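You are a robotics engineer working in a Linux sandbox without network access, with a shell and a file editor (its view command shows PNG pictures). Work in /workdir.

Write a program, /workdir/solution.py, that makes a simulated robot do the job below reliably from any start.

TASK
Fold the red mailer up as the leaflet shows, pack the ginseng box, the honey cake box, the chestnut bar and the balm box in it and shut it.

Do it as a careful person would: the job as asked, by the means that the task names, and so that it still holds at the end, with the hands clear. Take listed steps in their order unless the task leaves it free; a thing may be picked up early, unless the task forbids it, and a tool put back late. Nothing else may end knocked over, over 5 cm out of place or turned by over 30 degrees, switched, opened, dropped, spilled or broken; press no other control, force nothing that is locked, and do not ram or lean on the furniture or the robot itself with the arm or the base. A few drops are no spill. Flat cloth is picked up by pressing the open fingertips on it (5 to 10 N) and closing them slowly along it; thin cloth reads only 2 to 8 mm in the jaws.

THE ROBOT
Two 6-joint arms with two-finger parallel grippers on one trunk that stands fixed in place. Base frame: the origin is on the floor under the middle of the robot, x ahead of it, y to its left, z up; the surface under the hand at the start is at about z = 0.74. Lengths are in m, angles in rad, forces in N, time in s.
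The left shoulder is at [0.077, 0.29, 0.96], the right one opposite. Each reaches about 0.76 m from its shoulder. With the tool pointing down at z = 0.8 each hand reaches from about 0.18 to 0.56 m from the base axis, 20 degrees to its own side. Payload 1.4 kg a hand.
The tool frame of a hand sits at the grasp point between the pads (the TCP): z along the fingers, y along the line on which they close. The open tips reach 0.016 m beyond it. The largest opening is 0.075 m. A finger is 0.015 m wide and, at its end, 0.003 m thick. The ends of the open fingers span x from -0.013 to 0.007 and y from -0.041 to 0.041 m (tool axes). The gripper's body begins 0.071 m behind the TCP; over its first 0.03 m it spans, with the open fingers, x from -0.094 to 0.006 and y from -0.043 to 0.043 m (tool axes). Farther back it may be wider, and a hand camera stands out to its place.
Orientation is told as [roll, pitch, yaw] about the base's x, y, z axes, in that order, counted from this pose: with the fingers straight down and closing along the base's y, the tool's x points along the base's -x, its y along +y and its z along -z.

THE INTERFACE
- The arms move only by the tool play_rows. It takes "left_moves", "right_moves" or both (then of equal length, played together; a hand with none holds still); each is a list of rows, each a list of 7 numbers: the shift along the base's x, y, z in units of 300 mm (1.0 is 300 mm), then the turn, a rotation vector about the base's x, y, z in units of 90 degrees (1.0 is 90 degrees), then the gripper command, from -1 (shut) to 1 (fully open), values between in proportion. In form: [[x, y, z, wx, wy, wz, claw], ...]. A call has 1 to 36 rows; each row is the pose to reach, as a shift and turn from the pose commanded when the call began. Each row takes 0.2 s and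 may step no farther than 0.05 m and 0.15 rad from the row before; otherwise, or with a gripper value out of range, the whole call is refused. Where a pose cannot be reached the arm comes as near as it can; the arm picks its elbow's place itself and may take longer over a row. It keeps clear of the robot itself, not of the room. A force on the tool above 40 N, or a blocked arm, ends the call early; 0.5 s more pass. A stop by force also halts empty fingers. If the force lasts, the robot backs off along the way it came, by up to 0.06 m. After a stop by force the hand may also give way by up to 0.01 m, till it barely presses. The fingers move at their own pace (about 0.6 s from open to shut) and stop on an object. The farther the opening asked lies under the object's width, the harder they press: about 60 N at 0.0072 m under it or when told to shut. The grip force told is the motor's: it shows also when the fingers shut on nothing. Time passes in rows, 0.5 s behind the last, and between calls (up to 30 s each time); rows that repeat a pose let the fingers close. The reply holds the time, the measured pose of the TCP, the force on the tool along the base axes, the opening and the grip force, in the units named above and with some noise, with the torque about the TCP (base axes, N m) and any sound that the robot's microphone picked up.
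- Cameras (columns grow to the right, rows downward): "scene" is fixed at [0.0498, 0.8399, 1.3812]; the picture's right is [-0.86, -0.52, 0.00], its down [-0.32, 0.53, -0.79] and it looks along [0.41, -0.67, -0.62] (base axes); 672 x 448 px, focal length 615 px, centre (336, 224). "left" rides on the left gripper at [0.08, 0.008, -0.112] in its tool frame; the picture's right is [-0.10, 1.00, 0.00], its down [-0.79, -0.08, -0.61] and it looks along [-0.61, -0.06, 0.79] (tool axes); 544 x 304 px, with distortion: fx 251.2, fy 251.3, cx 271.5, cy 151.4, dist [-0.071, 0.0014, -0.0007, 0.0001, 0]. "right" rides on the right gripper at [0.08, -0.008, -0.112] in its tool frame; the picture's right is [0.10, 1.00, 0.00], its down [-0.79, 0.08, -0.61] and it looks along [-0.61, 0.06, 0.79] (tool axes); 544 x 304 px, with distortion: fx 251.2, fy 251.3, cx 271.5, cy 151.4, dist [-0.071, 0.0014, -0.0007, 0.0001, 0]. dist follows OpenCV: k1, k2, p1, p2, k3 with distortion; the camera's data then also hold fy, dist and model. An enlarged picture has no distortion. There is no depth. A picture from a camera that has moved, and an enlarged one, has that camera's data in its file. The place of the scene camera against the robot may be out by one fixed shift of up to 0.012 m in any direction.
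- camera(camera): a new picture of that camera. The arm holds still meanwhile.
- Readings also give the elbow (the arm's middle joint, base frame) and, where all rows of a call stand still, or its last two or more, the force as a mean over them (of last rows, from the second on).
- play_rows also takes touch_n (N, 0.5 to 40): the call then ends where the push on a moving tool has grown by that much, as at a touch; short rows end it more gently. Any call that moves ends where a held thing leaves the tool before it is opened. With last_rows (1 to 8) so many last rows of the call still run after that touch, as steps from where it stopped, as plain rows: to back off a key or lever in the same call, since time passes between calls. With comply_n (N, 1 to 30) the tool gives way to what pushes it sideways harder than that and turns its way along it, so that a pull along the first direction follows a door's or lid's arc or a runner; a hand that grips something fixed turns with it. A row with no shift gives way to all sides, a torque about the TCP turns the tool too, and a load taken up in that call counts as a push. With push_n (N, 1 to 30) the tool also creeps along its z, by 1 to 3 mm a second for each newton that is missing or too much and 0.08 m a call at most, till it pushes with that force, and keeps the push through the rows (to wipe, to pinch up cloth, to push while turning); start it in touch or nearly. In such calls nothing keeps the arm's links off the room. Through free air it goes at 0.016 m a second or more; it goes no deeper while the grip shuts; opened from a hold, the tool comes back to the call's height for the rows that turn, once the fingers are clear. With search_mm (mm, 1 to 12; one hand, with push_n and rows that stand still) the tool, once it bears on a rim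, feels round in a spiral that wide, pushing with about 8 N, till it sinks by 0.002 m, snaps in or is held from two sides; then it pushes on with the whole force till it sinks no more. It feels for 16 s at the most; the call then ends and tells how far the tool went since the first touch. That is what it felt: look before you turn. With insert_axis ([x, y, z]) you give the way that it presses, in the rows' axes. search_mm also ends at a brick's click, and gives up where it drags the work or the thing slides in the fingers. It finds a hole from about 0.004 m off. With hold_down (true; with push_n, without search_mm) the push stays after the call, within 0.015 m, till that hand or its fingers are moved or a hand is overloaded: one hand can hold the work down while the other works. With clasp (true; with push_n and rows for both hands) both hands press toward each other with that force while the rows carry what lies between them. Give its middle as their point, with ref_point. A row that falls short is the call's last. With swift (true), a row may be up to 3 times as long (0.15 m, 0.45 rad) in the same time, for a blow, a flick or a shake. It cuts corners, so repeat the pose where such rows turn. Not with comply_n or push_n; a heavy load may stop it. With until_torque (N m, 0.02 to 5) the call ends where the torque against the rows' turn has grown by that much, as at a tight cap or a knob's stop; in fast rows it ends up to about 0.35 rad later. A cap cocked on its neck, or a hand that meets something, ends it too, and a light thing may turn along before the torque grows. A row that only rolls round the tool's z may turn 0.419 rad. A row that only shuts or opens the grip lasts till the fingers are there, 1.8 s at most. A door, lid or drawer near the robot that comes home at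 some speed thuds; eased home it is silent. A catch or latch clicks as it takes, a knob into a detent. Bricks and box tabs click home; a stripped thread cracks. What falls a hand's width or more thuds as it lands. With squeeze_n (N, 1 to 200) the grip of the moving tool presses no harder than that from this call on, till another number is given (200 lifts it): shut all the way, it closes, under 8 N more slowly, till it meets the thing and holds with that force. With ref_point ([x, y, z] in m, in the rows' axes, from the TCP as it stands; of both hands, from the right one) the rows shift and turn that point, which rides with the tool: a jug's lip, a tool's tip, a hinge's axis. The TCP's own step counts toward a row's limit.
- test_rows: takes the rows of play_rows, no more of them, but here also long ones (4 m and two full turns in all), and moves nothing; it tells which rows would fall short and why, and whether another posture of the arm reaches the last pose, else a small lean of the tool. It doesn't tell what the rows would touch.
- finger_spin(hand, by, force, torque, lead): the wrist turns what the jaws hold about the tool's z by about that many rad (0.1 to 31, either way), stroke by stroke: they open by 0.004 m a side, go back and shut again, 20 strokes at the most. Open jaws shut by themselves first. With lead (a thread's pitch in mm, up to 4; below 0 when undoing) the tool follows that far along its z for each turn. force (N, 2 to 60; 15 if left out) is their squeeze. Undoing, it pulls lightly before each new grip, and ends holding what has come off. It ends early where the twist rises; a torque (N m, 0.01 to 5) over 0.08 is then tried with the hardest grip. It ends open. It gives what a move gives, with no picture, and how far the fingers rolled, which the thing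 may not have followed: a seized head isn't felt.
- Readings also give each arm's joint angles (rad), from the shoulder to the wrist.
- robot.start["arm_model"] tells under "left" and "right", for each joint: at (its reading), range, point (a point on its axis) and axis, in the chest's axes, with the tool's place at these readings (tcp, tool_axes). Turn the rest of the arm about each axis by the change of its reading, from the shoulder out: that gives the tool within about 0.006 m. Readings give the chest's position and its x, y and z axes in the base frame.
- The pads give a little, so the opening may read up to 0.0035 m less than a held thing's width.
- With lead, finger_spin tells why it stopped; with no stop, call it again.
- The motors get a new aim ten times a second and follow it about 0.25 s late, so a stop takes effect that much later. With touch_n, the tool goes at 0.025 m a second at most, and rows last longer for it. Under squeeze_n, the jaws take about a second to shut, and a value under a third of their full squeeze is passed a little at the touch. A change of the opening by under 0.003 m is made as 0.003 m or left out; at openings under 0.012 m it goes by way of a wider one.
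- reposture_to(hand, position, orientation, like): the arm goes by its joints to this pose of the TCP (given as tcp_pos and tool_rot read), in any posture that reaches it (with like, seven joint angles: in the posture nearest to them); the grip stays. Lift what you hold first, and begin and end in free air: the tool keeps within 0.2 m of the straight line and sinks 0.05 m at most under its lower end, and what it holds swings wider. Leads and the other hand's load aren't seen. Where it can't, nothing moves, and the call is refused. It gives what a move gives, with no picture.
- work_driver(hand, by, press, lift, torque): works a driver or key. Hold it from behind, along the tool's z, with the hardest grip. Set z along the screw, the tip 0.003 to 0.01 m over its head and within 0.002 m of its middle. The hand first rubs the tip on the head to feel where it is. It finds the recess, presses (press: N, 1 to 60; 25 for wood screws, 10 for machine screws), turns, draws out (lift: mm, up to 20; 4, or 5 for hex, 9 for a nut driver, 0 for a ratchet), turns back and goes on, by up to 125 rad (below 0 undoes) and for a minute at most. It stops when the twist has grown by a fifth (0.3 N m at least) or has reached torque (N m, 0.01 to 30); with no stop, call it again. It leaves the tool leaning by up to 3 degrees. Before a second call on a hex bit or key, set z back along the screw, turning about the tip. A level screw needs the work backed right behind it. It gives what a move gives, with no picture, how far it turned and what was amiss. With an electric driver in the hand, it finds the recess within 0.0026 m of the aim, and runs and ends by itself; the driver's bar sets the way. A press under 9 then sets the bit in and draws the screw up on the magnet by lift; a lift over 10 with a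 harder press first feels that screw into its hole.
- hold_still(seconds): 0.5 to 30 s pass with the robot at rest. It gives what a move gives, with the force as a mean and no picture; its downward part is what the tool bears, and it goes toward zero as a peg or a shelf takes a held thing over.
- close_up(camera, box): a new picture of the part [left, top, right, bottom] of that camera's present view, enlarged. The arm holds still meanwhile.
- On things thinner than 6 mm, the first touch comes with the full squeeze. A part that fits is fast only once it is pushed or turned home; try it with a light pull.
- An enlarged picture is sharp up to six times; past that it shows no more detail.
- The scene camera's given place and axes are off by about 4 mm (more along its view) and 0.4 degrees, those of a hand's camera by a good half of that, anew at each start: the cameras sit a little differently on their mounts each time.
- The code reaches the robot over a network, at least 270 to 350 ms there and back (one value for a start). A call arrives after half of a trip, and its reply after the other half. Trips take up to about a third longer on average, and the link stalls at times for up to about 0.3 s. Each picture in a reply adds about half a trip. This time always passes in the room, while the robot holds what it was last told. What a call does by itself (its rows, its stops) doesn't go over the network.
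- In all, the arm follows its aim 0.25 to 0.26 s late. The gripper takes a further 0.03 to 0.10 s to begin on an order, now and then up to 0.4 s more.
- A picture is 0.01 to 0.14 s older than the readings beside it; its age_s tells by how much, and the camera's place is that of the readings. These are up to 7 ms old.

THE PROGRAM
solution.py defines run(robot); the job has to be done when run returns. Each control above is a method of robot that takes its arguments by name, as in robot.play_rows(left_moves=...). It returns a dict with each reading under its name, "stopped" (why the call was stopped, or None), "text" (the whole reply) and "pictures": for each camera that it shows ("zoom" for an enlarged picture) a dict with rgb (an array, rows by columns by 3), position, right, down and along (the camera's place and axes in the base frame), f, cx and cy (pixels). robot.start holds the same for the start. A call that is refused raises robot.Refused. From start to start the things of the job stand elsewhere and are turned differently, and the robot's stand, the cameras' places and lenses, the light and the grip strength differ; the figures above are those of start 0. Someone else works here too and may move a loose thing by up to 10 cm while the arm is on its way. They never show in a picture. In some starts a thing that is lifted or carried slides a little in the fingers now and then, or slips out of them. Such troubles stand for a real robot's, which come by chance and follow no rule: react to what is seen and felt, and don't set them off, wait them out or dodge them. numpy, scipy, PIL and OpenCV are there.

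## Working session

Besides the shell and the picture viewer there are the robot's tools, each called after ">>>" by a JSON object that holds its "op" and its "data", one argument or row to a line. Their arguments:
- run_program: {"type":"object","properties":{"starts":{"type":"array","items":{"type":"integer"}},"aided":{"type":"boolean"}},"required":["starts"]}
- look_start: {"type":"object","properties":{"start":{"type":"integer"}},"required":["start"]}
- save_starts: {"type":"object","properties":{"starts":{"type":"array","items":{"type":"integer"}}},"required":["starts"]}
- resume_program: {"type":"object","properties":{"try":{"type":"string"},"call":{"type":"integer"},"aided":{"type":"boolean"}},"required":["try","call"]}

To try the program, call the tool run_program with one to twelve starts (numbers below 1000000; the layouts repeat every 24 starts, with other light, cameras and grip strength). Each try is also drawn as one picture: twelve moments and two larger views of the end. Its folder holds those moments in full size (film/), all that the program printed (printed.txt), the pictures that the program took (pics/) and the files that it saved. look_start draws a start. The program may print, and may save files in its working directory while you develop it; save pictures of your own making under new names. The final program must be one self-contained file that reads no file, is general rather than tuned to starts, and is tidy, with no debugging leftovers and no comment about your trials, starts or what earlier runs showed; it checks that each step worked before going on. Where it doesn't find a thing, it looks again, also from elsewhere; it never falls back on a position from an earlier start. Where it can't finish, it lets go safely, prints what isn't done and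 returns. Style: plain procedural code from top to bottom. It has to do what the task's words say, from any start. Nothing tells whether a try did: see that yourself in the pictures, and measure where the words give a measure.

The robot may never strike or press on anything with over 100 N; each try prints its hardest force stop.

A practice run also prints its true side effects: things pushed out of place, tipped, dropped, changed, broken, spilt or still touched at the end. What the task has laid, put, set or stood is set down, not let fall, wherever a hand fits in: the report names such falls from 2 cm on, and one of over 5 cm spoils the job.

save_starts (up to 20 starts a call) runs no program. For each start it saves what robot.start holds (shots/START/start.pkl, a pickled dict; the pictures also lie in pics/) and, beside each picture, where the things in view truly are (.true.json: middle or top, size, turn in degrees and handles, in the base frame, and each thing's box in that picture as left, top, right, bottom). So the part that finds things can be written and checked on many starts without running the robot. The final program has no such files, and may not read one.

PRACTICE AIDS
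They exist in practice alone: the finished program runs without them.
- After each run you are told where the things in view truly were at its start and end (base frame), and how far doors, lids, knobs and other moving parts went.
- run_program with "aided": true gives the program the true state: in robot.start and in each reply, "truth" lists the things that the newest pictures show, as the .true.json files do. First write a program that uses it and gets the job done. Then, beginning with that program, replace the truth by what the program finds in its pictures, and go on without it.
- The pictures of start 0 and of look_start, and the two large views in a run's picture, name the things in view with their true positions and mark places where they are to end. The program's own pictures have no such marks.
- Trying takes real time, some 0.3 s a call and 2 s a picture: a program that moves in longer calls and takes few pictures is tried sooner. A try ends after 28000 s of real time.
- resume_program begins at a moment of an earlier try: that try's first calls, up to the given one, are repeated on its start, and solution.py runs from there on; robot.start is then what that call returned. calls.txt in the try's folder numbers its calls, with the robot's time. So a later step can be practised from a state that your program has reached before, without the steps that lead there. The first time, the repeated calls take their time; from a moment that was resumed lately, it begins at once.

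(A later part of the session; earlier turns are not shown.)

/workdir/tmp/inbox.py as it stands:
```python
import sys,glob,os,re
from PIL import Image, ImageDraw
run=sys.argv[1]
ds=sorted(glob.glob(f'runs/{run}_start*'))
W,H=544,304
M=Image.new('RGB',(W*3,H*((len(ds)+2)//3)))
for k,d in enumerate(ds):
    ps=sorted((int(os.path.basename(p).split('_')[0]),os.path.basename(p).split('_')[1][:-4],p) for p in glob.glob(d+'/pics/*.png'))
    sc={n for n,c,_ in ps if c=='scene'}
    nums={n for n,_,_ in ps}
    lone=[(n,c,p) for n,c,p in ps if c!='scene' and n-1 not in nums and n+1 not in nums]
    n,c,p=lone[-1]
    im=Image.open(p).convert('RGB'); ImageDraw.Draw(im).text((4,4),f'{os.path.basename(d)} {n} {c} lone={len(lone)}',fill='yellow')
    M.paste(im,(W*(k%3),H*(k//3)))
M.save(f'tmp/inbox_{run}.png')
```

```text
truly, parts that move: red mailer left inner wall turns from 90 (shut) to 0 (open) degrees: 0 at the start, 0 to 106.1 on the way, 89.9 at the end; red mailer left wall top turns from 90 (shut) to 0 (open) degrees: 0 at the start, -0.1 to 99.3 on the way, 89.4 at the end; red mailer right outer wall turns from 90 (shut) to 0 (open) degrees: 0 at the start, -0.1 to 90.4 on the way, 89.6 at the end; red mailer right wall top turns from 90 (shut) to 0 (open) degrees: 0 at the start, -0.1 to 98.9 on the way, 89.7 at the end; red mailer left outer wall turns from 90 (shut) to 0 (open) degrees: 0 at the start, -0.1 to 90.4 on the way, 89.6 at the end; red mailer right inner wall turns from 90 (shut) to 0 (open) degrees: 0 at the start, 0 to 109 on the way, 89.7 at the end; red mailer right front ear turns from 90 (shut) to 0 (open) degrees: -0 at the start, -2.2 to 152.6 on the way, 89.6 at the end; red mailer left front ear turns from 90 (shut) to 0 (open) degrees: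 -0 at the start, -2.2 to 151.7 on the way, 89.6 at the end
The mailer is folded, packed and shut.

start 142: the program ran to its end; ended at 1404 s after 630 calls; force stops 0; side effects: none; picture: runs/063_start142/film.png
truly, at the start (base frame, m): red mailer middle [0.392, -0.242, 0.741], turned -74.0 degrees; ginseng box middle [0.293, 0.123, 0.749], turned 70.0 degrees; red mailer inside top [0.396, -0.241, 0.743], turned -74.0 degrees; honey cake box middle [0.411, 0.07, 0.749], turned 15.0 degrees; chestnut bar middle [0.255, -0.498, 0.748], turned -170.0 degrees; balm box middle [0.465, -0.553, 0.749], turned -112.0 degrees; red mailer right front ear middle [0.336, -0.398, 0.741], turned to -0.0 degrees (shut 90.0, open 0.0); red mailer left inner wall middle [0.334, -0.041, 0.741], turned to 0.0 degrees (shut 90.0, open 0.0); red mailer left wall top middle [0.343, -0.074, 0.741], turned to 0.0 degrees (shut 90.0, open 0.0); red mailer left front ear middle [0.262, -0.139, 0.741], turned to -0.0 degrees (shut 90.0, open 0.0); red mailer left outer wall middle [0.353, -0.107, 0.741], turned to 0.0 degrees (shut 90.0, open 0.0); red mailer right wall top middle [0.44, -0.41, 0.741], turned to 0.0 degrees (shut 90.0, open 0.0); red mailer right outer wall middle [0.43, -0.377, 0.741], turned to 0.0 degrees (shut 90.0, open 0.0); red mailer right inner wall middle [0.449, -0.443, 0.741], turned to 0.0 degrees (shut 90.0, open 0.0); red mailer front wall middle [0.298, -0.269, 0.741], turned to 0.0 degrees (shut 90.0, open 0.0); red mailer left back ear middle [0.448, -0.086, 0.741], turned to 0.0 degrees (shut 90.0, open 0.0)
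truly, at the end (base frame, m): red mailer right wall top middle [0.361, -0.116, 0.805], turned to 88.8 degrees (shut 90.0, open 0.0); red mailer right outer wall middle [0.361, -0.12, 0.773], turned to 89.6 degrees (shut 90.0, open 0.0); red mailer right inner wall middle [0.362, -0.113, 0.774], turned to 90.6 degrees (shut 90.0, open 0.0); red mailer right lid wing middle [0.362, -0.107, 0.779], turned to 93.1 degrees (shut 90.0, open 0.0); red mailer left wall top middle [0.387, 0.092, 0.805], turned to 86.0 degrees (shut 90.0, open 0.0); red mailer left outer wall middle [0.387, 0.096, 0.773], turned to 89.6 degrees (shut 90.0, open 0.0); red mailer left inner wall middle [0.386, 0.089, 0.774], turned to 93.4 degrees (shut 90.0, open 0.0); red mailer left lid wing middle [0.386, 0.085, 0.779], turned to 89.1 degrees (shut 90.0, open 0.0); mailer leaflet middle [0.632, 0.275, 0.873], turned -90.0 degrees; red mailer lid middle [0.375, -0.012, 0.802], turned to 91.2 degrees (shut 90.0, open 0.0); red mailer front wall middle [0.308, -0.004, 0.773], turned to 89.3 degrees (shut 90.0, open 0.0); red mailer tuck flap middle [0.311, -0.004, 0.772], turned to 88.4 degrees (shut 90.0, open 0.0); red mailer back wall middle [0.44, -0.02, 0.773], turned to 90.9 degrees (shut 90.0, open 0.0); green lead middle [0.347, -0.725, 0.743]; green plug middle [0.453, -0.699, 0.746], turned -90.0 degrees
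truly, parts that move: red mailer right front ear turns from 90 (shut) to 0 (open) degrees: -0 at the start, -2.3 to 90.3 on the way, 89.6 at the end; red mailer left inner wall turns from 90 (shut) to 0 (open) degrees: 0 at the start, 0 to 110.1 on the way, 93.4 at the end; red mailer left wall top turns from 90 (shut) to 0 (open) degrees: 0 at the start, -0.1 to 99 on the way, 86 at the end; red mailer left front ear turns from 90 (shut) to 0 (open) degrees: -0 at the start, -2.3 to 150.2 on the way, 89.6 at the end; red mailer left outer wall turns from 90 (shut) to 0 (open) degrees: 0 at the start, -0.1 to 90.4 on the way, 89.6 at the end; red mailer right wall top turns from 90 (shut) to 0 (open) degrees: 0 at the start, -0.2 to 99.4 on the way, 88.8 at the end; red mailer right outer wall turns from 90 (shut) to 0 (open) degrees: 0 at the start, 0 to 90.4 on the way, 89.6 at the end; red mailer right inner wall turns from 90 (shut) to 0 (open) degrees: 0 at the start, 0 to 110.1 on the way, 90.6 at the end
The mailer is folded, packed and shut.
```

```bash
cd /workdir; python3 tmp/inbox.py 063; ls runs/063_start134/pics/*.png | sed 's/.*\///' | tail -48 | tr '\n' ' '; echo; ls runs/063_start126/pics/*.png | sed 's/.*\///' | tail -12 | tr '\n' ' '; echo; ls; ls src; cat b.sh final.sh
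```

```text
296_right.png 329_scene.png 330_left.png 331_right.png 363_scene.png 364_left.png 365_right.png 367_scene.png 368_left.png 369_right.png 371_left.png 385_left.png 387_scene.png 388_left.png 389_right.png 391_left.png 401_left.png 403_scene.png 404_left.png 405_right.png 407_right.png 420_right.png 423_scene.png 424_left.png 425_right.png 427_right.png 440_right.png 451_scene.png 452_left.png 453_right.png 464_scene.png 465_left.png 466_right.png 475_scene.png 476_left.png 477_right.png 488_scene.png 489_left.png 490_right.png 499_scene.png 500_left.png 501_right.png 505_scene.png 506_left.png 507_right.png 541_scene.png 542_left.png 543_right.png 
084_left.png 085_right.png 086_scene.png 088_left.png 089_right.png 092_left.png 093_right.png 095_left.png 096_right.png 141_scene.png 142_left.png 143_right.png 
__pycache__
b.sh
dev
final.sh
mk.sh
pics
runs
shots
solution.py
src
start0
tmp
10_lib.py
15_model.py
20_see.py
25_items.py
28_ready.py
30_fold.py
40_pack.py
50_shut.py
90_run.py
#!/bin/bash
# build solution.py from src + harness + experiment, then dry-run it (always!): ./b.sh dev/rN.py layouts...
cd /workdir; f=$1; shift; cat src/*.py dev/harness.py dev/which.py "$f" > solution.py; python3 -m py_compile solution.py && python3 dev/mock.py "$@" 2>&1 | tail -${N:-40}
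#!/bin/bash
cd /workdir; cat src/*.py | grep -vE '^\s*(dbg|dbg_look|dbg_item|dbg_plan|dbg_items|snap)\(' > tmp/final.py; python3 -m py_compile tmp/final.py && cp tmp/final.py solution.py; wc solution.py; grep -nE 'dbg|snap|truth|open\(' solution.py
python3 - <<'P'
import ast,re,builtins
s=open('/workdir/solution.py').read();t=ast.parse(s)
names=[n.name for n in t.body if isinstance(n,(ast.FunctionDef,ast.ClassDef))]+[x.id for n in t.body if isinstance(n,ast.Assign) for g in n.targets for x in ast.walk(g) if isinstance(x,ast.Name)]
loads={n.id for n in ast.walk(t) if isinstance(n,ast.Name) and isinstance(n.ctx,ast.Load)}
print('unused',[n for n in names if n not in loads],'dups',[n for n in set(names) if names.count(n)>1])
for f in [n for n in t.body if isinstance(n,ast.FunctionDef)]:
    st={n.id for n in ast.walk(f) if isinstance(n,ast.Name) and isinstance(n.ctx,ast.Store)}|{a.arg for n in ast.walk(f) if isinstance(n,ast.arguments) for a in n.args};ld={n.id for n in ast.walk(f) if isinstance(n,ast.Name) and isinstance(n.ctx,ast.Load)}
    if st-ld-{'_'}: print('  unused in',f.name,st-ld-{'_'})
    inner={n.name for n in ast.walk(f) if isinstance(n,ast.FunctionDef)}|{a.arg for n in ast.walk(f) if isinstance(n,ast.arguments) for a in (n.vararg,n.kwarg) if a}|{n.name for n in ast.walk(f) if isinstance(n,ast.ExceptHandler)}
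    und=ld-st-inner-set(names)-set(dir(builtins))-{'re','np','cv2','block_diag','Rotation'}
    if und: print('  UNDEFINED in',f.name,und)
print('longest',max(map(len,s.split('\n'))))
P
```

```bash
cd /workdir; sed -n 417,886p solution.py
```

```text
def panel_poses(folds):
    """The turn and shift that take each panel from the flat blank to its place, for fold angles in degrees."""
    poses = {'base': (np.eye(3), np.zeros(3))}
    for name, (parent, crease, way, _) in PANELS.items():
        if parent:
            axes, shift = poses[parent]
            spin, pivot = turn(np.cross((*way, 0), (0, 0, np.radians(folds.get(name, 0))))), np.array([*crease, 1.5])
            poses[name] = axes @ spin, shift + axes @ (pivot - spin @ pivot)
    return poses


def outlines(folds):
    """The corners of every panel in the mailer's frame."""
    return {name: np.array([(u, v, 1.5) for u, v in PANELS[name][3]]) @ axes.T + shift
            for name, (axes, shift) in panel_poses(folds).items()}


# ---------------------------------------------------------------- seeing the mailer

def project(view, points):
    """Pixels of points that are given in a camera's own axes."""
    x, y = np.moveaxis(np.clip(points[..., :2] / np.maximum(points[..., 2:], 1e-3), -1.6, 1.6), -1, 0)
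    k1, k2, p1, p2, k3 = view.get('dist', np.zeros(5))
    r2 = x * x + y * y
    radial = 1 + r2 * (k1 + r2 * (k2 + r2 * k3))
    x, y = x * radial + 2 * p1 * x * y + p2 * (r2 + 2 * x * x), y * radial + p1 * (r2 + 2 * y * y) + 2 * p2 * x * y
    return np.stack([view['cx'] + view['f'] * x, view['cy'] + view.get('fy', view['f']) * y], -1)


def sample(image, pixels):
    """The image at pixels of any shape; 0 outside it."""
    x, y = (pixels[..., i].reshape(-1, 1).astype(np.float32) for i in (0, 1))
    parts = [cv2.remap(image, x[i:i + 30000], y[i:i + 30000], cv2.INTER_LINEAR) for i in range(0, len(x), 30000)]
    return np.concatenate(parts).reshape(pixels.shape[:-1] + image.shape[2:])


def ramp(values, zero, one):
    return np.clip((values - zero) / (one - zero), 0, 1)


def redness(rgb):
    """1 where a picture shows the red card, -1 where it surely does not, 0 where the dark robot may hide it."""
    r, g, b = np.moveaxis(cv2.GaussianBlur(rgb.astype(np.float32), (0, 0), 0.7), -1, 0)
    red = ramp(g / (r + 1), 0.66, 0.44) * ramp((g - b) / (np.maximum(r - b, 0) + 2), 0.42, 0.22)
    return (red * ramp(r, 20, 45) - (1 - red) * ramp(g, 50, 75)).astype(np.float32)


def rims(spacing=6):
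    """Points along the edge of every panel, on the flat blank."""
    points = {}
    for name, (*_, outline) in PANELS.items():
        corners = np.array([(u, v, 1.5) for u, v in outline])
        points[name] = np.vstack([np.linspace(a, b, int(np.linalg.norm(b - a) / spacing) + 1, endpoint=False)
                                  for a, b in zip(corners, np.roll(corners, -1, 0))])
    return points


RIMS = rims()


def silhouette(view, eye, folds):
    """Points of the mailer's outline as a camera sees it, by panel: their flat places, pixels and outward normals."""
    position, axes = eye
    drawn, seen = np.zeros(view['red'].shape, np.uint8), {}
    for name, (spin, shift) in panel_poses(folds).items():
        flat = RIMS[name] + (0, 0, 1.5 * np.sign((position - shift) @ spin[:, 2] - 1.5))
        points = (flat @ spin.T + shift - position) @ axes
        pixels = project(view, points)
        if (points[:, 2] > 20).any():
            cv2.fillPoly(drawn, [np.round(pixels * 16).astype(np.int32)], 1, shift=4)
            seen[name] = flat, pixels, (np.abs(points[:, :2]) < 1.3 * points[:, 2:]).all(1)
    found, size = {}, np.array(drawn.shape[::-1])
    for name, (flat, pixels, ahead) in seen.items():
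        along = np.roll(pixels, -1, 0) - pixels
        middle = pixels + along / 2
        normal = along[:, ::-1] * (1, -1) / (np.linalg.norm(along, axis=1, keepdims=True) + 1e-9)
        normal *= np.sign((normal * middle).sum(1) @ np.linalg.norm(along, axis=1))
        free = sample(drawn, middle[:, None] + normal[:, None] * [[2.5], [4.5], [7]]).max(1) == 0
        keep = free & ahead & np.roll(ahead, -1) & ((middle > 3) & (middle < size - 4)).all(1)
        if keep.any():
            found[name] = (flat + np.roll(flat, -1, 0))[keep] / 2, middle[keep], normal[keep]
    return found


def find_edges(view, outline, reach):
    """For each point of an outline, the nearest step from red to not red along its normal."""
    edges, steps = {}, np.arange(-reach - 4, reach + 5)
    for name, (flat, pixels, normal) in outline.items():
        profile = sample(view['red'], pixels[:, None] + normal[:, None] * steps[:, None])
        windows = np.lib.stride_tricks.sliding_window_view(profile, 9, 1)
        inner, outer = windows[..., :4].mean(2), -windows[..., 5:].mean(2)
        best = (np.minimum(inner, outer) + 0.3 * (inner + outer) - 0.3 * np.abs(steps[4:-4]) / reach).argmax(1)
        rows = np.arange(len(best))
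        inner, outer = inner[rows, best, None], outer[rows, best, None]
        clear = np.minimum(inner, outer)[:, 0] > 0.4
        offset = steps[4:-4][best] + ramp(windows[rows, best], -outer.clip(0.4), inner.clip(0.4)).sum(1) - 4.5
        if clear.any():
            edges[name] = flat[clear], (pixels + normal * offset[:, None])[clear], normal[clear]
    return edges


def misfit(view, eye, poses, edges):
    """By how many pixels the mailer's outline misses the edges found for it."""
    if not edges:
        return np.zeros(0)
    points = np.vstack([flat @ poses[name][0].T + poses[name][1] for name, (flat, _, _) in edges.items()])
    pixels, normals = (np.vstack([edge[i] for edge in edges.values()]) for i in (1, 2))
    return ((project(view, (points - eye[0]) @ eye[1]) - pixels) * normals).sum(1)


def fit(views, model, spread, reaches):
    """Finds the small corrections with which model(corrections) -> (cameras, folds) matches the pictures.

    spread is the root of their covariance beforehand. Gives them, their covariance, and how many points of the
    outline each picture shows in place.
    """
    x = np.zeros(len(spread))
    for reach in reaches:
        eyes, folds = model(spread @ x)
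        edges = [find_edges(view, silhouette(view, eye, folds), reach) for view, eye in zip(views, eyes)]

        def errors(x):
            eyes, folds = model(spread @ x)
            poses = panel_poses(folds)
            return [misfit(view, eye, poses, found) for view, eye, found in zip(views, eyes, edges)]

        error = np.concatenate(errors(x))
        slopes = np.stack([(np.concatenate(errors(x + step)) - error) / 0.01 for step in np.eye(len(x)) * 0.01], 1)
        change = np.zeros(len(x))
        for scale in (reach, reach / 2, reach / 4, reach / 4):
            weight = 1 / (1 + ((error + slopes @ change) / scale) ** 2) ** 2 / (2 + reach / 3) ** 2
            normal = slopes.T @ (slopes * weight[:, None]) + np.eye(len(x))
            change = -np.linalg.solve(normal, slopes.T @ (weight * error) + x)
        x += change
    return spread @ x, spread @ np.linalg.solve(normal, spread.T), [int((np.abs(e) < 2).sum()) for e in errors(x)]


def as_view(camera, picture):
    """A picture together with its camera's pose: on the tool for a hand's camera, in the room for the scene camera."""
    position, axes = picture['position'], np.stack([picture['right'], picture['down'], picture['along']], 1)
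    view = dict(picture, camera=camera, mount=(position, axes))
    if camera in HANDS:
        tcp, tool_axes = S.read[camera]
        view.update(read=(tcp, tool_axes), lines=joint_lines(camera, tcp, tool_axes),
                    mount=((position - tcp) @ tool_axes, tool_axes.T @ axes))
    view['clear'], red = clear_of_arms(view), redness(picture['rgb'])
    view['red'] = np.maximum(red, red * view['clear'])
    view['small'] = cv2.resize(view['red'], None, fx=0.25, fy=0.25, interpolation=cv2.INTER_AREA)
    return view


def clear_of_arms(view):
    """1 where a picture is not covered by an arm, else 0."""
    (position, axes), clear = camera_pose(view), np.ones(view['rgb'].shape[:2], np.float32)
    for hand in HANDS:
        foot, shoulder, elbow, pitch, wrist, _ = (point for point, _ in joint_lines(hand, S.pos[hand], S.rot[hand]))
        limbs = [(foot - 0.08 * UP, shoulder, 0.06), (shoulder, elbow, 0.055), (elbow, pitch, 0.06)]
        if hand == view['camera']:
            finger = np.array([(8, -2, 19), (8, 6, 19), (-8, -2, 19), (-50, -2, -28), (-96, -2, -50), (10, 26, -46), (10, -2, -80)]) + (0, S.gap[hand] / 2, 0)
            for part in finger, finger * (1, -1, 1), np.array([(x, y, z) for x in (10, -96) for y in (-50, 50) for z in (-68, -90)]):
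                corners = project(view, (part / 1000 - view['mount'][0]) @ view['mount'][1])
                cv2.fillConvexPoly(clear, cv2.convexHull(corners.astype(np.int32)), 0)
        else:
            tips, palm, eye = (S.pos[hand] + S.rot[hand] @ point for point in ((0, 0, 0), (-0.045, 0, -0.085), (0.085, 0, -0.118)))
            limbs += [(pitch, wrist, 0.05), (wrist, palm, 0.07), (palm, tips, 0.045), (palm, eye, 0.025)]
        for start, end, radius in limbs:
            points = (np.linspace(start, end, 14) - position) @ axes
            points = points[(np.abs(points[:, :2]) < 1.6 * points[:, 2:]).all(1)]
            for pixel, depth in zip(project(view, points).astype(int), points[:, 2]):
                cv2.circle(clear, pixel.tolist(), int(view['f'] * radius / depth), 0, -1)
    return clear


def picture(camera):
    return as_view(camera, S.robot.camera(camera=camera)['pictures'][camera])


def camera_pose(view, errors=None):
    errors = (errors or S.errors)[view['camera']]
    position, axes = view['mount'][0] + errors[-6:-3], turn(errors[-3:]) @ view['mount'][1]
    if view['camera'] in HANDS:
        tcp, tool_axes = true_pose(view['camera'], *view['read'], errors, view['lines'])
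        position, axes = tcp + tool_axes @ position, tool_axes @ axes
    return position, axes


def eye_of(pose, place=None):
    """A camera's pose in the frame of the mailer, which stands at a place (x, y, yaw)."""
    x, y, yaw = frame() if place is None else place
    axes = yawed(yaw)
    return (pose[0] - (x, y, TABLE)) @ axes * 1000, axes.T @ pose[1]


def calibrate(views, place_doubt=(0.015, 0.015, 3)):
    """Learns the errors of the arms and the cameras, and where the flat blank lies, from pictures of it."""
    arm = [0.012, 0.012, 0.012, 0.06, 0.035, 0.05] + [0.008] * 3 + [0.007] * 3 + [0.0022] * 3 + [0.004] * 3
    doubt = np.diag(arm + arm + [0.008] * 3 + [0.007] * 3) if S.doubt is None else S.doubt

    def corrected(x):
        return {name: S.errors[name] + part for name, part in zip(S.errors, np.split(x, (18, 36, 42)))}

    def model(x):
        errors = corrected(x)
        return [eye_of(camera_pose(view, errors), frame() + x[42:]) for view in views], {}

    x, covariance, found = fit(views, model, block_diag(doubt, np.diag(place_doubt)), (36, 28, 20, 14, 9, 5, 3, 3))
    S.errors, S.doubt = corrected(x), np.linalg.cholesky(covariance[:42, :42])
    set_frame(*(frame() + x[42:]))
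    for hand in S.sent:
        S.aim[hand] = (*true_pose(hand, *S.sent[hand]), S.aim[hand][2])
        S.pos[hand], S.rot[hand] = true_pose(hand, *S.read[hand])
    return found


def red_within(views, place, corners):
    """The areas (cm2) of red and of other colours that the pictures show within the mailer's panels."""
    areas = np.zeros(2)
    for view in views:
        position, axes = eye_of(view['pose'], place)
        drawn = np.zeros(view['small'].shape, np.uint8)
        for points in corners:
            points = (points - position) @ axes
            if (points[:, 2] > 20).all():
                cv2.fillPoly(drawn, [np.round(project(view, points) * 4).astype(np.int32)], 1, shift=4)
        inside = view['small'][drawn > 0] * (0.4 * np.linalg.norm(position) / view['f']) ** 2
        areas += inside.clip(0).sum(), -inside.clip(None, 0).sum()
    return areas


def settle(views, loose, place, folds):
    """Fits the mailer's place and its loose panels to the edges in pictures, from angles at which the panels cover most red."""
    folds = dict(folds)

    def model(x):
        wobbles = x[3 + len(loose):].reshape(-1, 3)
        eyes = [eye_of((view['pose'][0], turn(wobble) @ view['pose'][1]), place + x[:3]) for view, wobble in zip(views, wobbles)]
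        return eyes, {**folds, **{name: folds.get(name, 0) + change for name, change in zip(loose, x[3:])}}

    for again in (True, True, True, False):
        x = fit(views, model, np.diag([0.008, 0.008, 3] + [8] * len(loose) + [0.003] * 3 * len(views)), (24, 16, 10, 6, 4, 3))[0]
        place, folds, changed = place + x[:3], model(x)[1], again and np.abs(x[:3] / (0.004, 0.004, 2)).max() > 1
        for name in loose if again else ():
            angles = [folds[name], *range(0, 131, 10)]
            gains = [np.subtract(*red_within(views, place, outlines({**folds, name: angle}).values())) for angle in angles]
            if max(gains) > gains[0] + 15:
                folds[name], changed = angles[np.argmax(gains)], True
        if not changed:
            return red_within(views, place, outlines(folds).values()), place, folds


def match(views, loose):
    """Fits the mailer to pictures; where it is not as expected, searches round about for it."""
    views = [dict(view, pose=camera_pose(view)) for view in views]
    (red, other), place, folds = settle(views, loose, frame(), S.folds)
    if other > 0.03 * red or any(abs(folds[name] - S.folds.get(name, 0)) > 15 for name in loose):
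        shifts, corners = np.linspace(-0.1, 0.1, 11), outlines(S.folds).values()
        places = [frame() + (x, y, yaw) for x in shifts for y in shifts for yaw in (-12, 0, 12)]
        elsewhere = settle(views, loose, max(places, key=lambda place: np.subtract(*red_within(views, place, corners))), S.folds)
        if np.subtract(*elsewhere[0]) > 1.03 * (red - other):
            (red, other), place, folds = elsewhere
    set_frame(*place)
    S.folds = folds
    return other / (red + other + 1)


def look(*loose):
    """Finds anew where the partly folded mailer stands, and the angles of the panels named."""
    return match([picture(camera) for camera in ('scene',) + HANDS], loose)


# ---------------------------------------------------------------- the table from above

CELL = 0.004
GROUND = np.stack(np.meshgrid(np.arange(0.08, 1, CELL), np.arange(-0.85, 0.8, CELL), [TABLE], indexing='ij'), -1)[:, :, 0]


def from_above(view, image, height=0):
    """An image that belongs to a view, laid out on the table or on a level above it; 0 where the camera does not see."""
    position, axes = camera_pose(view)
    return sample(image, project(view, (GROUND + height * UP - position) @ axes))


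def stencil(polygons, yaw, reach):
    """Polygons (mm), turned by a yaw and drawn in the table's cells about the middle of a square."""
    drawn = np.zeros((2 * reach + 1, 2 * reach + 1), np.uint8)
    for corners in polygons:
        cells = np.asarray(corners, float)[:, :2] @ yawed(yaw)[:2, :2].T / 1000 / CELL + reach
        cv2.fillPoly(drawn, [np.round(cells[:, ::-1] * 16).astype(np.int32)], 1, shift=4)
    return drawn.astype(np.float32)


def against_surroundings(shape, width):
    """The filter that takes the mean within a shape less the mean in a band around it."""
    band = cv2.dilate(shape, np.ones((3, 3)), iterations=width) - shape
    return shape / shape.sum() - band / band.sum()


def find_blank(views):
    """Searches the whole table for the flat blank; gives the share of it that the best place explains."""
    red = np.stack([from_above(view, view['red']) for view in views])
    red, best = red.sum(0) / np.maximum(np.abs(red).sum(0), 0.5), (0, None)
    for yaw in range(-270, 90, 4):
        match = cv2.filter2D(red, -1, against_surroundings(stencil(outlines({}).values(), yaw, 92), 8) / 2, borderType=cv2.BORDER_CONSTANT)
        if match.max() > best[0]:
            best = match.max(), (*GROUND.reshape(-1, 3)[match.argmax(), :2], yaw)
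    if best[1]:
        set_frame(*best[1])
    return best[0]


# ---------------------------------------------------------------- seeing the table and the things on it

SIZES = {'ginseng box': (105, 42, 18), 'honey cake box': (75, 50, 18), 'chestnut bar': (100, 34, 17), 'balm box': (85, 36, 18)}
# Colours as logarithms of green / red, blue / green and green, less those of the table's wood.
TINTS = [('ginseng box', -0.2, 0.06, -0.85), ('ginseng box', -0.42, 0.12, -1.25), ('honey cake box', 0.02, -0.36, 0),
         ('chestnut bar', 0.33, -0.04, 0.05), ('balm box', 0.33, 0.46, 0.1), ('wood', 0, 0, 0), ('wood', -0.02, -0.04, -0.35),
         ('wood', 0.12, 0.08, 0.35), ('card', -0.65, 0.2, -0.6), ('other', 0.16, 0.26, -0.1), ('other', 0, 0.14, -1.15)]
# A sixth of each item, at one end, is printed in another colour: the step of colour to that band.
BANDS = {'ginseng box': (0.4, -0.25, 1.05), 'honey cake box': (-0.44, -0.2, -0.9), 'chestnut bar': (0.12, -0.2, -0.62), 'balm box': (0.22, 0.22, -0.6)}


def tints(view):
    r, g, b = np.moveaxis(np.log(cv2.GaussianBlur(view['rgb'].astype(np.float32), (0, 0), 0.7) + 4), -1, 0)
    tint = np.stack([g - r, b - g, g], -1) - np.float32((-0.32, -0.46, 5))
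    wood = (np.abs(tint) < (0.14, 0.2, 0.8)).all(-1) & (view['clear'] > 0)
    return tint - np.median(tint[wood], 0) if wood.sum() > 500 else tint


def table_map(views, height=0.015):
    """For each kind of thing and each cell of the table, the share of the pictures that show its colour there.

    Near and steep views count most, and glare least.
    """
    shares, count = {name: 0 for name, *_ in TINTS}, 0
    for view in views:
        tint, ray = cv2.GaussianBlur(from_above(view, tints(view), height), (0, 0), 0.7), (camera_pose(view)[0] - GROUND).astype(np.float32)
        plain = view['clear'] * ramp(view['rgb'][..., 1].astype(np.float32), 260, 225)
        seen = from_above(view, plain, height) ** 3 * view['f'] / 250 * ray[..., 2] ** 2 / (ray ** 2).sum(-1) ** 1.5
        distances = np.stack([(((tint - np.float32(colour)) / np.float32((0.09, 0.12, 0.3))) ** 2).sum(-1) for _, *colour in TINTS])
        weights = np.exp((distances.min(0) - distances) / 2)
        for (name, *_), weight in zip(TINTS, weights / weights.sum(0)):
            shares[name] += weight * seen
        count += seen
    return {name: share / (count + 0.05) for name, share in shares.items()}


def best_run(values, length):
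    """The slice of a row, of a length in m, that has the greatest sum."""
    cells = round(length / CELL)
    start = np.convolve(values, np.ones(cells), 'valid').argmax()
    return slice(start, start + cells)


def find_table(views):
    """Finds the table's edges and the corner of the easel that stands at its far left."""
    shares, xs, ys = table_map(views, 0), GROUND[:, 0, 0], GROUND[0, :, 1]
    wood = shares['wood'] + shares['card'] / 2 - shares['other'] - shares['ginseng box'] - shares['balm box']
    deep = best_run(wood[:, np.abs(ys + 0.2) < 0.22].mean(1), 0.568)
    wide = best_run(wood[deep.start + 5:deep.start + 70].mean(0), 1.148)
    S.table, left_half = (xs[deep][0], xs[deep][-1], ys[wide][0], ys[wide][-1]), slice((wide.start + wide.stop) // 2, wide.stop)
    hidden = 0.5 - (shares['wood'] + shares['chestnut bar'] + covered(GROUND))[deep, left_half].clip(0, 1)
    sums = hidden[::-1, ::-1].cumsum(0).cumsum(1)[::-1, ::-1]
    row, column = np.unravel_index(sums.argmax(), sums.shape)
    S.easel = xs[deep][row], ys[left_half][column]


def on_table(points, margin=0):
    """Which points lie on the free part of the table, by a margin."""
    (x, y), (near, far, right, left) = np.moveaxis(points[..., :2], -1, 0), S.table
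    return ((x > near + margin) & (x < far - margin) & (y > right + margin) & (y < left - margin)
            & (np.hypot((S.easel[0] - x).clip(0), (S.easel[1] - y).clip(0)) > margin))


def rectangle(length, width):
    return np.array([(1, 1), (-1, 1), (-1, -1), (1, -1)]) * (length / 2, width / 2)


def covered(points, margin=0, place=None, polygons=None):
    """Which points of the table lie under the mailer (or under polygons in its frame), or within a margin (m) of it."""
    x, y, yaw = frame() if place is None else place
    drawn = cv2.dilate(stencil(polygons or outlines(S.folds).values(), yaw, 100), np.ones((3, 3)), iterations=round(margin / CELL))
    return sample(drawn, (points - (x, y, 0))[..., 1::-1] / CELL + 100) > 0.5


def as_cells(points):
    return (points - GROUND[0, 0])[..., 1::-1] / CELL


def spot_item(name, shares):
    """Where on the table an item's shape and colour fit best, and how well (1 at best)."""
    best, free = (0, None), on_table(GROUND, 0.01) & ~covered(GROUND, 0.008)
    own, either = shares[name] * free, sum(shares[other] for other in SIZES) * free
    for yaw in range(0, 180, 6):
        pattern = against_surroundings(stencil([rectangle(*np.subtract(SIZES[name][:2], 4))], yaw, 20), 3)
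        match = cv2.filter2D(own, -1, pattern).clip(0) ** 0.7 * cv2.filter2D(either, -1, pattern).clip(0) ** 0.3
        if match.max() > best[0]:
            best = match.max(), np.array([*GROUND.reshape(-1, 3)[match.argmax(), :2], yaw])
    return best


def fit_item(name, view, place, floor=TABLE):
    """Moves an item's edges onto the steps of colour in a picture; gives the step at the weakest edge of its top, and its place."""
    (length, width, height), (eye, axes) = np.divide(SIZES[name], 1000), camera_pose(view)
    tint, corners = np.dstack([tints(view), view['clear']]), rectangle(length, width)

    def edge(start, end, z):
        across = unit((end[1] - start[1], start[0] - end[0], 0))
        return np.linspace((*start, z), (*end, z), 14)[1:-1] + across * [[[-0.0017]], [[0.0017]]]

    def search(place, reach, swing):
        sides, toward = list(zip(corners, np.roll(corners, -1, 0))), ((eye - (*place[:2], 0)) @ yawed(place[2]))[:2]
        edges = np.array([edge(*side, height) for side in sides + [corners[[0, 3]] - (0.16 * length, 0)]]
                         + [edge(a, b, 0) for a, b in sides if (toward - a) @ unit(a + b) > 0.2 * (eye[2] - TABLE)])
        shifts = np.stack(np.meshgrid(*[np.linspace(-reach, reach, 19)] * 2, [floor]), -1).reshape(-1, 3) + (*place[:2], 0)
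        fits = []
        for yaw in place[2] + np.linspace(-swing, swing, 11):
            colours = sample(tint, project(view, (edges @ yawed(yaw).T + shifts[:, None, None, None] - eye) @ axes))
            changes = ((colours[:, :, 1] - colours[:, :, 0]) * (colours[..., 3:].min(2) > 0.99)).mean(2)[..., :3] * (2, 2, 1)
            steps = np.linalg.norm(changes, axis=-1)
            steps[:, 4] = (changes[:, 4] @ -unit(np.multiply(BANDS[name], (2, 2, 1)))).clip(0)
            best = np.sqrt(steps).sum(1).argmax()
            fits.append((np.sqrt(steps[best]).sum(), np.sort(steps[best, :5])[1], (*shifts[best, :2], yaw)))
        return max(fits)

    rough = max(search(place + (0, 0, flip), 0.018, 15) for flip in (0, 90, 180, 270))
    _, weakest, place = search(rough[2], 0.003, 3)
    return weakest, np.array(place)


# ---------------------------------------------------------------- getting to know the place

HIGH_LOOKS = (0.34, 0.16, 0), (0.41, 0.36, 0), (0.33, 0.52, 80), (0.24, 0.40, 0)
LOW_LOOKS = ((130, -40, 170, 0, 0, 0), (130, -15, 80, 0, 25, 0), (130, -68, 80, 21, 0, 90),
             (130, 20, 80, 40, 30, 92), (200, -40, 80, 48, 10, 0), (160, -60, 80, 22, 8, -70))


def high_pictures(looks, hands=HANDS):
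    views = []
    for x, y, roll in looks:
        travel(**{hand: [(np.array([x, -SIDE[hand] * y, 0.96]), yawed(SIDE[hand] * roll) @ DOWN, 75)] for hand in hands})
        views += [picture(camera) for camera in hands + (('scene',) if y > 0.38 else ())]
    return views


def low_pictures(looks):
    """Pictures of the flat blank from postures like those in which the hands will work."""
    place, views = frame(), []
    set_frame(0.38, np.clip(place[1], -0.1, 0.03), -90)
    for u, v, z, *lean in looks:
        travel(**{hand: [at((SIDE[hand] * u, v, z), leaning(hand, *lean), 75)] for hand in HANDS})
        views += [picture(hand) for hand in HANDS]
    set_frame(*place)
    return views


def survey():
    """Finds the blank, learns the errors of the arms and cameras from it, and finds the table and the items."""
    views = high_pictures(HIGH_LOOKS)
    if find_blank(views) < 0.4:
        views += high_pictures([(x - 0.05, y + 0.04, roll + 30) for x, y, roll in HIGH_LOOKS])
        if find_blank(views) < 0.3:
            raise Failed('the flat red mailer was not found')
    views += low_pictures(LOW_LOOKS)
    calibrate(views)
    find_table(views)
    shares = table_map(views)
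    for name in SIZES:
        score, S.items[name] = spot_item(name, shares)
        if score < 0.2:
            search_for(name)
```

```bash
cd /workdir; cat > tmp/mont.py <<'E'
import sys,os
from PIL import Image, ImageDraw
out=sys.argv[1]; ps=sys.argv[2:]
W,H=544,362
M=Image.new('RGB',(W*3,H*((len(ps)+2)//3)))
for k,p in enumerate(ps):
    im=Image.open(p).convert('RGB'); im.thumbnail((W,H)); ImageDraw.Draw(im).text((4,4),p[5:],fill='yellow')
    M.paste(im,(W*(k%3),H*(k//3)))
M.save(out)
E
d=runs/063_start134/pics; e=runs/063_start126/pics; python3 tmp/mont.py tmp/m.png $d/385_left.png $d/387_scene.png $d/391_left.png $d/401_left.png $d/403_scene.png $d/404_left.png $e/141_scene.png $e/142_left.png $e/143_right.png; sed -n 345,385p runs/063_start134/calls.txt | tr '\n' ';'; echo; ls dev; cat dev/harness.py | head -80
```

```text
345 761.1 s play_rows;346 761.4 s camera;347 763.8 s play_rows;348 764.1 s camera;349 764.8 s camera;350 765.2 s camera;351 773.4 s play_rows;352 773.8 s camera;353 777.6 s play_rows;354 780.1 s play_rows;355 781.2 s play_rows;356 784.5 s play_rows;357 789.7 s play_rows;358 791.4 s play_rows;359 792.8 s play_rows;360 793.9 s play_rows;361 797.6 s play_rows;362 797.9 s camera;363 800.4 s play_rows;364 800.7 s camera;365 801.3 s camera;366 801.9 s camera;367 809.9 s play_rows;368 810.2 s camera;369 813.9 s play_rows;370 816.5 s play_rows;371 817.6 s play_rows;372 820.7 s play_rows;373 825.6 s play_rows;374 827.0 s play_rows;375 829.5 s play_rows;376 832.4 s play_rows;377 834.0 s play_rows;378 835.5 s play_rows;379 836.7 s play_rows;380 840.4 s play_rows;381 840.7 s camera;382 843.0 s play_rows;383 843.4 s camera;384 843.9 s camera;385 844.4 s camera;
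base.py
c1.py
coll.py
e1.py
e2.py
e3.py
e4.py
e5.py
e6.py
e7.py
force.py
full.py
geo.py
harness.py
kin.py
layouts.pkl
mock.py
part.py
r1.py
r10.py
r2.py
r3.py
r4.py
r5.py
r6.py
r7.py
r8.py
r9.py
state.py
tabs.py
which.py

# ---------------- dev harness
import pickle,builtins,time
np.set_printoptions(precision=1,suppress=True,linewidth=200)
_LOG=open('log.txt','w')
def print(*a): builtins.print(*a,file=_LOG);_LOG.flush()
S.truth={};S.n=0
_note=note
def note(r):
    for t in r.get('truth',[]): S.truth[t['name']]=t
    if r.get('stopped') and 'changed by as much' not in r['stopped']: print('   !!',r['stopped'][:140])
    for l in r.get('text','').split('\n'):
        if 'out of reach' in l or any(w in l.lower() for w in('sound','heard','click','microph')): print('   !!',l.replace('out of reach, approached as far as the arm can: ','OOR ')[:140])
    return _note(r)
S.T=np.zeros(3);S.Tc=np.zeros(2)
def to_cal(x,y,yaw): return np.r_[S.Tc+yawed(S.T[2])[:2,:2]@((x,y)-S.Tc)+S.T[:2],yaw+S.T[2]]
def true_place(): m=S.truth['red mailer'];return to_cal(*m['centre'][:2],m['yaw'])
def true_frame(): set_frame(*true_place())
def tie():
    m=S.truth['red mailer'];S.Tc=np.array(m['centre'][:2]);S.T=frame()-(*S.Tc,m['yaw']);print('tie',S.T*(1e3,1e3,1),*[np.degrees(S.errors[h][:6]) for h in HANDS])
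def now(n): return 0 if mocked() else S.truth['red mailer '+n]['now']
def ang():
    t={x['name']:x for x in S.reply.get('truth',[])};m=S.truth['red mailer']
    return ' '.join(f"{''.join(w[0] for w in n.split()[2:])}={x['now']:.0f}" for n,x in sorted(t.items()) if 'now' in x and abs(x['now'])>0.9)+f" |M{np.round(local(np.r_[true_place()[:2],m['centre'][2]]),0)} {true_place()[2]-frame()[2]:.0f}"+(f" tilt{m['tilt']}" if m['tilt'] else '')
def dbg(tag,*hs):
    if tag in('gripped','carried','floor') and not mocked():
        n=min(SIZES,key=lambda n:np.linalg.norm(np.r_[item_place(n)[:2],S.truth[n]['centre'][2]]-world(tip(hs[0]))));tag+=f" {n[:4]}{np.round((np.r_[item_place(n)[:2],S.truth[n]['centre'][2]]-world(tip(hs[0])))@yawed(item_place(n)[2])*1e3)}t{S.truth[n]['tilt']}"
    print(f"{tag} #{0 if mocked() else S.robot.n}",' '.join(f"{h[0]}{np.round(tip(h))} lag{np.round(lag(h))} F{np.round(S.axes.T@S.force[h],1)}"+(f" o{S.gap[h]:.1f}" if S.gap[h]>1 else '')+(f" g{S.reply[h+'_finger_force']:.0f} T{S.reply[h+'_torque'][0]:.2f}" if S.gap[h]>1 and S.reply.get(h+'_finger_force',0)>3 else '') for h in hs).replace('. ',' ').replace('.]',']').replace('  ',' '),ang())
def proj(c,P):
    d=np.asarray(P,float)-c['position'];z=d@c['along'];return c['cx']+c['f']*(d@c['right'])/z,c['cy']+c['f']*(d@c['down'])/z
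def keep(tag,r,key):
    for t in r.get('truth',[]): S.truth[t['name']]=t
    S.reply=dict(S.reply,truth=r.get('truth',[]))
    S.n+=1;pic=r['pictures'][key]
    if replaying(): return pic
    pickle.dump(dict(tag=tag,pic=pic,p=dict(S.pos),R=dict(S.rot),o=dict(S.gap),truth=dict(S.truth)),open(f'k{S.n:03d}_{tag}.pkl','wb'))
    return pic
def snap(tag,point=None,w=0.55,cam='scene'):
    if mocked(): return
    if point is None or cam!='scene' or not hasattr(S,'scene'):
        pic=keep(tag,S.robot.camera(camera=cam),cam)
        if cam=='scene': S.scene=pic
        return
    P=world(point);u,v=proj(S.scene,P);s=w*S.scene['f']/np.linalg.norm(P-S.scene['position'])
    keep(tag,S.robot.close_up(camera='scene',box=[int(x) for x in(max(0,u-s/2),max(0,v-s/3),min(672,u+s/2),min(448,v+s/3))]),'zoom')
def picture(camera):
    r=S.robot.camera(camera=camera);pic=r['pictures'][camera]
    for t in r.get('truth',[]): S.truth[t['name']]=t
    S.n+=1;v=as_view(camera,pic)
    if camera=='scene': S.scene=pic
    if not replaying(): pickle.dump(dict(tag='%d'%S.robot.n,view={k:x for k,x in v.items() if k not in('red','clear','small')},pos=dict(S.pos),rot=dict(S.rot),pic=pic,errors=S.errors,frame=frame(),folds=dict(S.folds),truth=dict(S.truth),place=true_place(),gap=dict(S.gap)),open(f'v{S.robot.n:03d}_{camera}.pkl','wb'))
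    return v
LONG={'outer':'outer wall','top':'wall top','inner':'inner wall','front':'front wall','back':'back wall','wing':'lid wing','flap':'tuck flap'}
def tname(n): return 'red mailer '+' '.join(n.split()[:-1]+[LONG.get(n.split()[-1],n.split()[-1])])
_look=look
def look(*loose):
    if mocked(): S.folds={**{n:0 for n in loose},**S.folds};return
    q=_look(*loose);dbg_look('look %.2f'%q,*loose);return q
def dbg_look(tag,*loose):
    if mocked(): return
    e=(frame()-true_place())*(1e3,1e3,1);e[2]=apart(e[2],0)
    print(f'{tag} #{S.robot.n} t{S.reply.get("t",0):.0f} err',e,' '.join(f"{n}={S.folds[n]:.0f}/{S.truth.get(tname(n),{}).get('now',-99):.0f}" for n in loose),'LOOK OFF' if np.hypot(*e[:2])>6 or abs(e[2])>2.5 else '')
def item_place(name): t=S.truth[name];return to_cal(*t['centre'][:2],t['yaw'])
def dbg_item(name,score,step,place):
    if mocked(): return
    t=item_place(name);print(f'sight #{S.robot.n} {name[:4]} {score:.2f} {step:.2f} at',place*(1e3,1e3,1),'err',np.r_[(place-t)[:2]@yawed(t[2])[:2,:2]*1e3,apart(place[2],t[2],180)],f"z{S.truth[name]['centre'][2]*1e3-740:.0f} tilt{S.truth[name]['tilt']}")
def dbg_plan(*a): print('plan',*[np.round(x*(1e3,1e3,1)) if isinstance(x,np.ndarray) and x.dtype==float else round(x,2) if isinstance(x,float) else x for x in a])
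def dbg_items():
    if mocked(): return
    print('   items',' '.join(f"{n[:4]}{np.round(local(np.r_[item_place(n)[:2],S.truth[n]['centre'][2]]))} y{(item_place(n)[2]-frame()[2])%180-90:.0f} t{S.truth[n]['tilt']}" for n in SLOTS))
def mocked(): return type(S.robot).__name__=='Mock'
import glob,os,json
class Proxy:
    """records replies; on a resumed try serves the recorded ones first"""
    def __init__(s,robot,n=0):
        s.r=robot;s.Refused=robot.Refused;s.old=[];s.start=robot.start;s.f=open('rec.pkl','wb');s.i=open('rec.idx','w');s.n=n
        if robot.start.get('t',0)>0.05 and not n:
            key=s.key(robot.start);best=None
            for d in sorted(glob.glob('/workdir/runs/*/rec.idx'),reverse=True)[:150]:
                for n,l in enumerate(open(d)):
```

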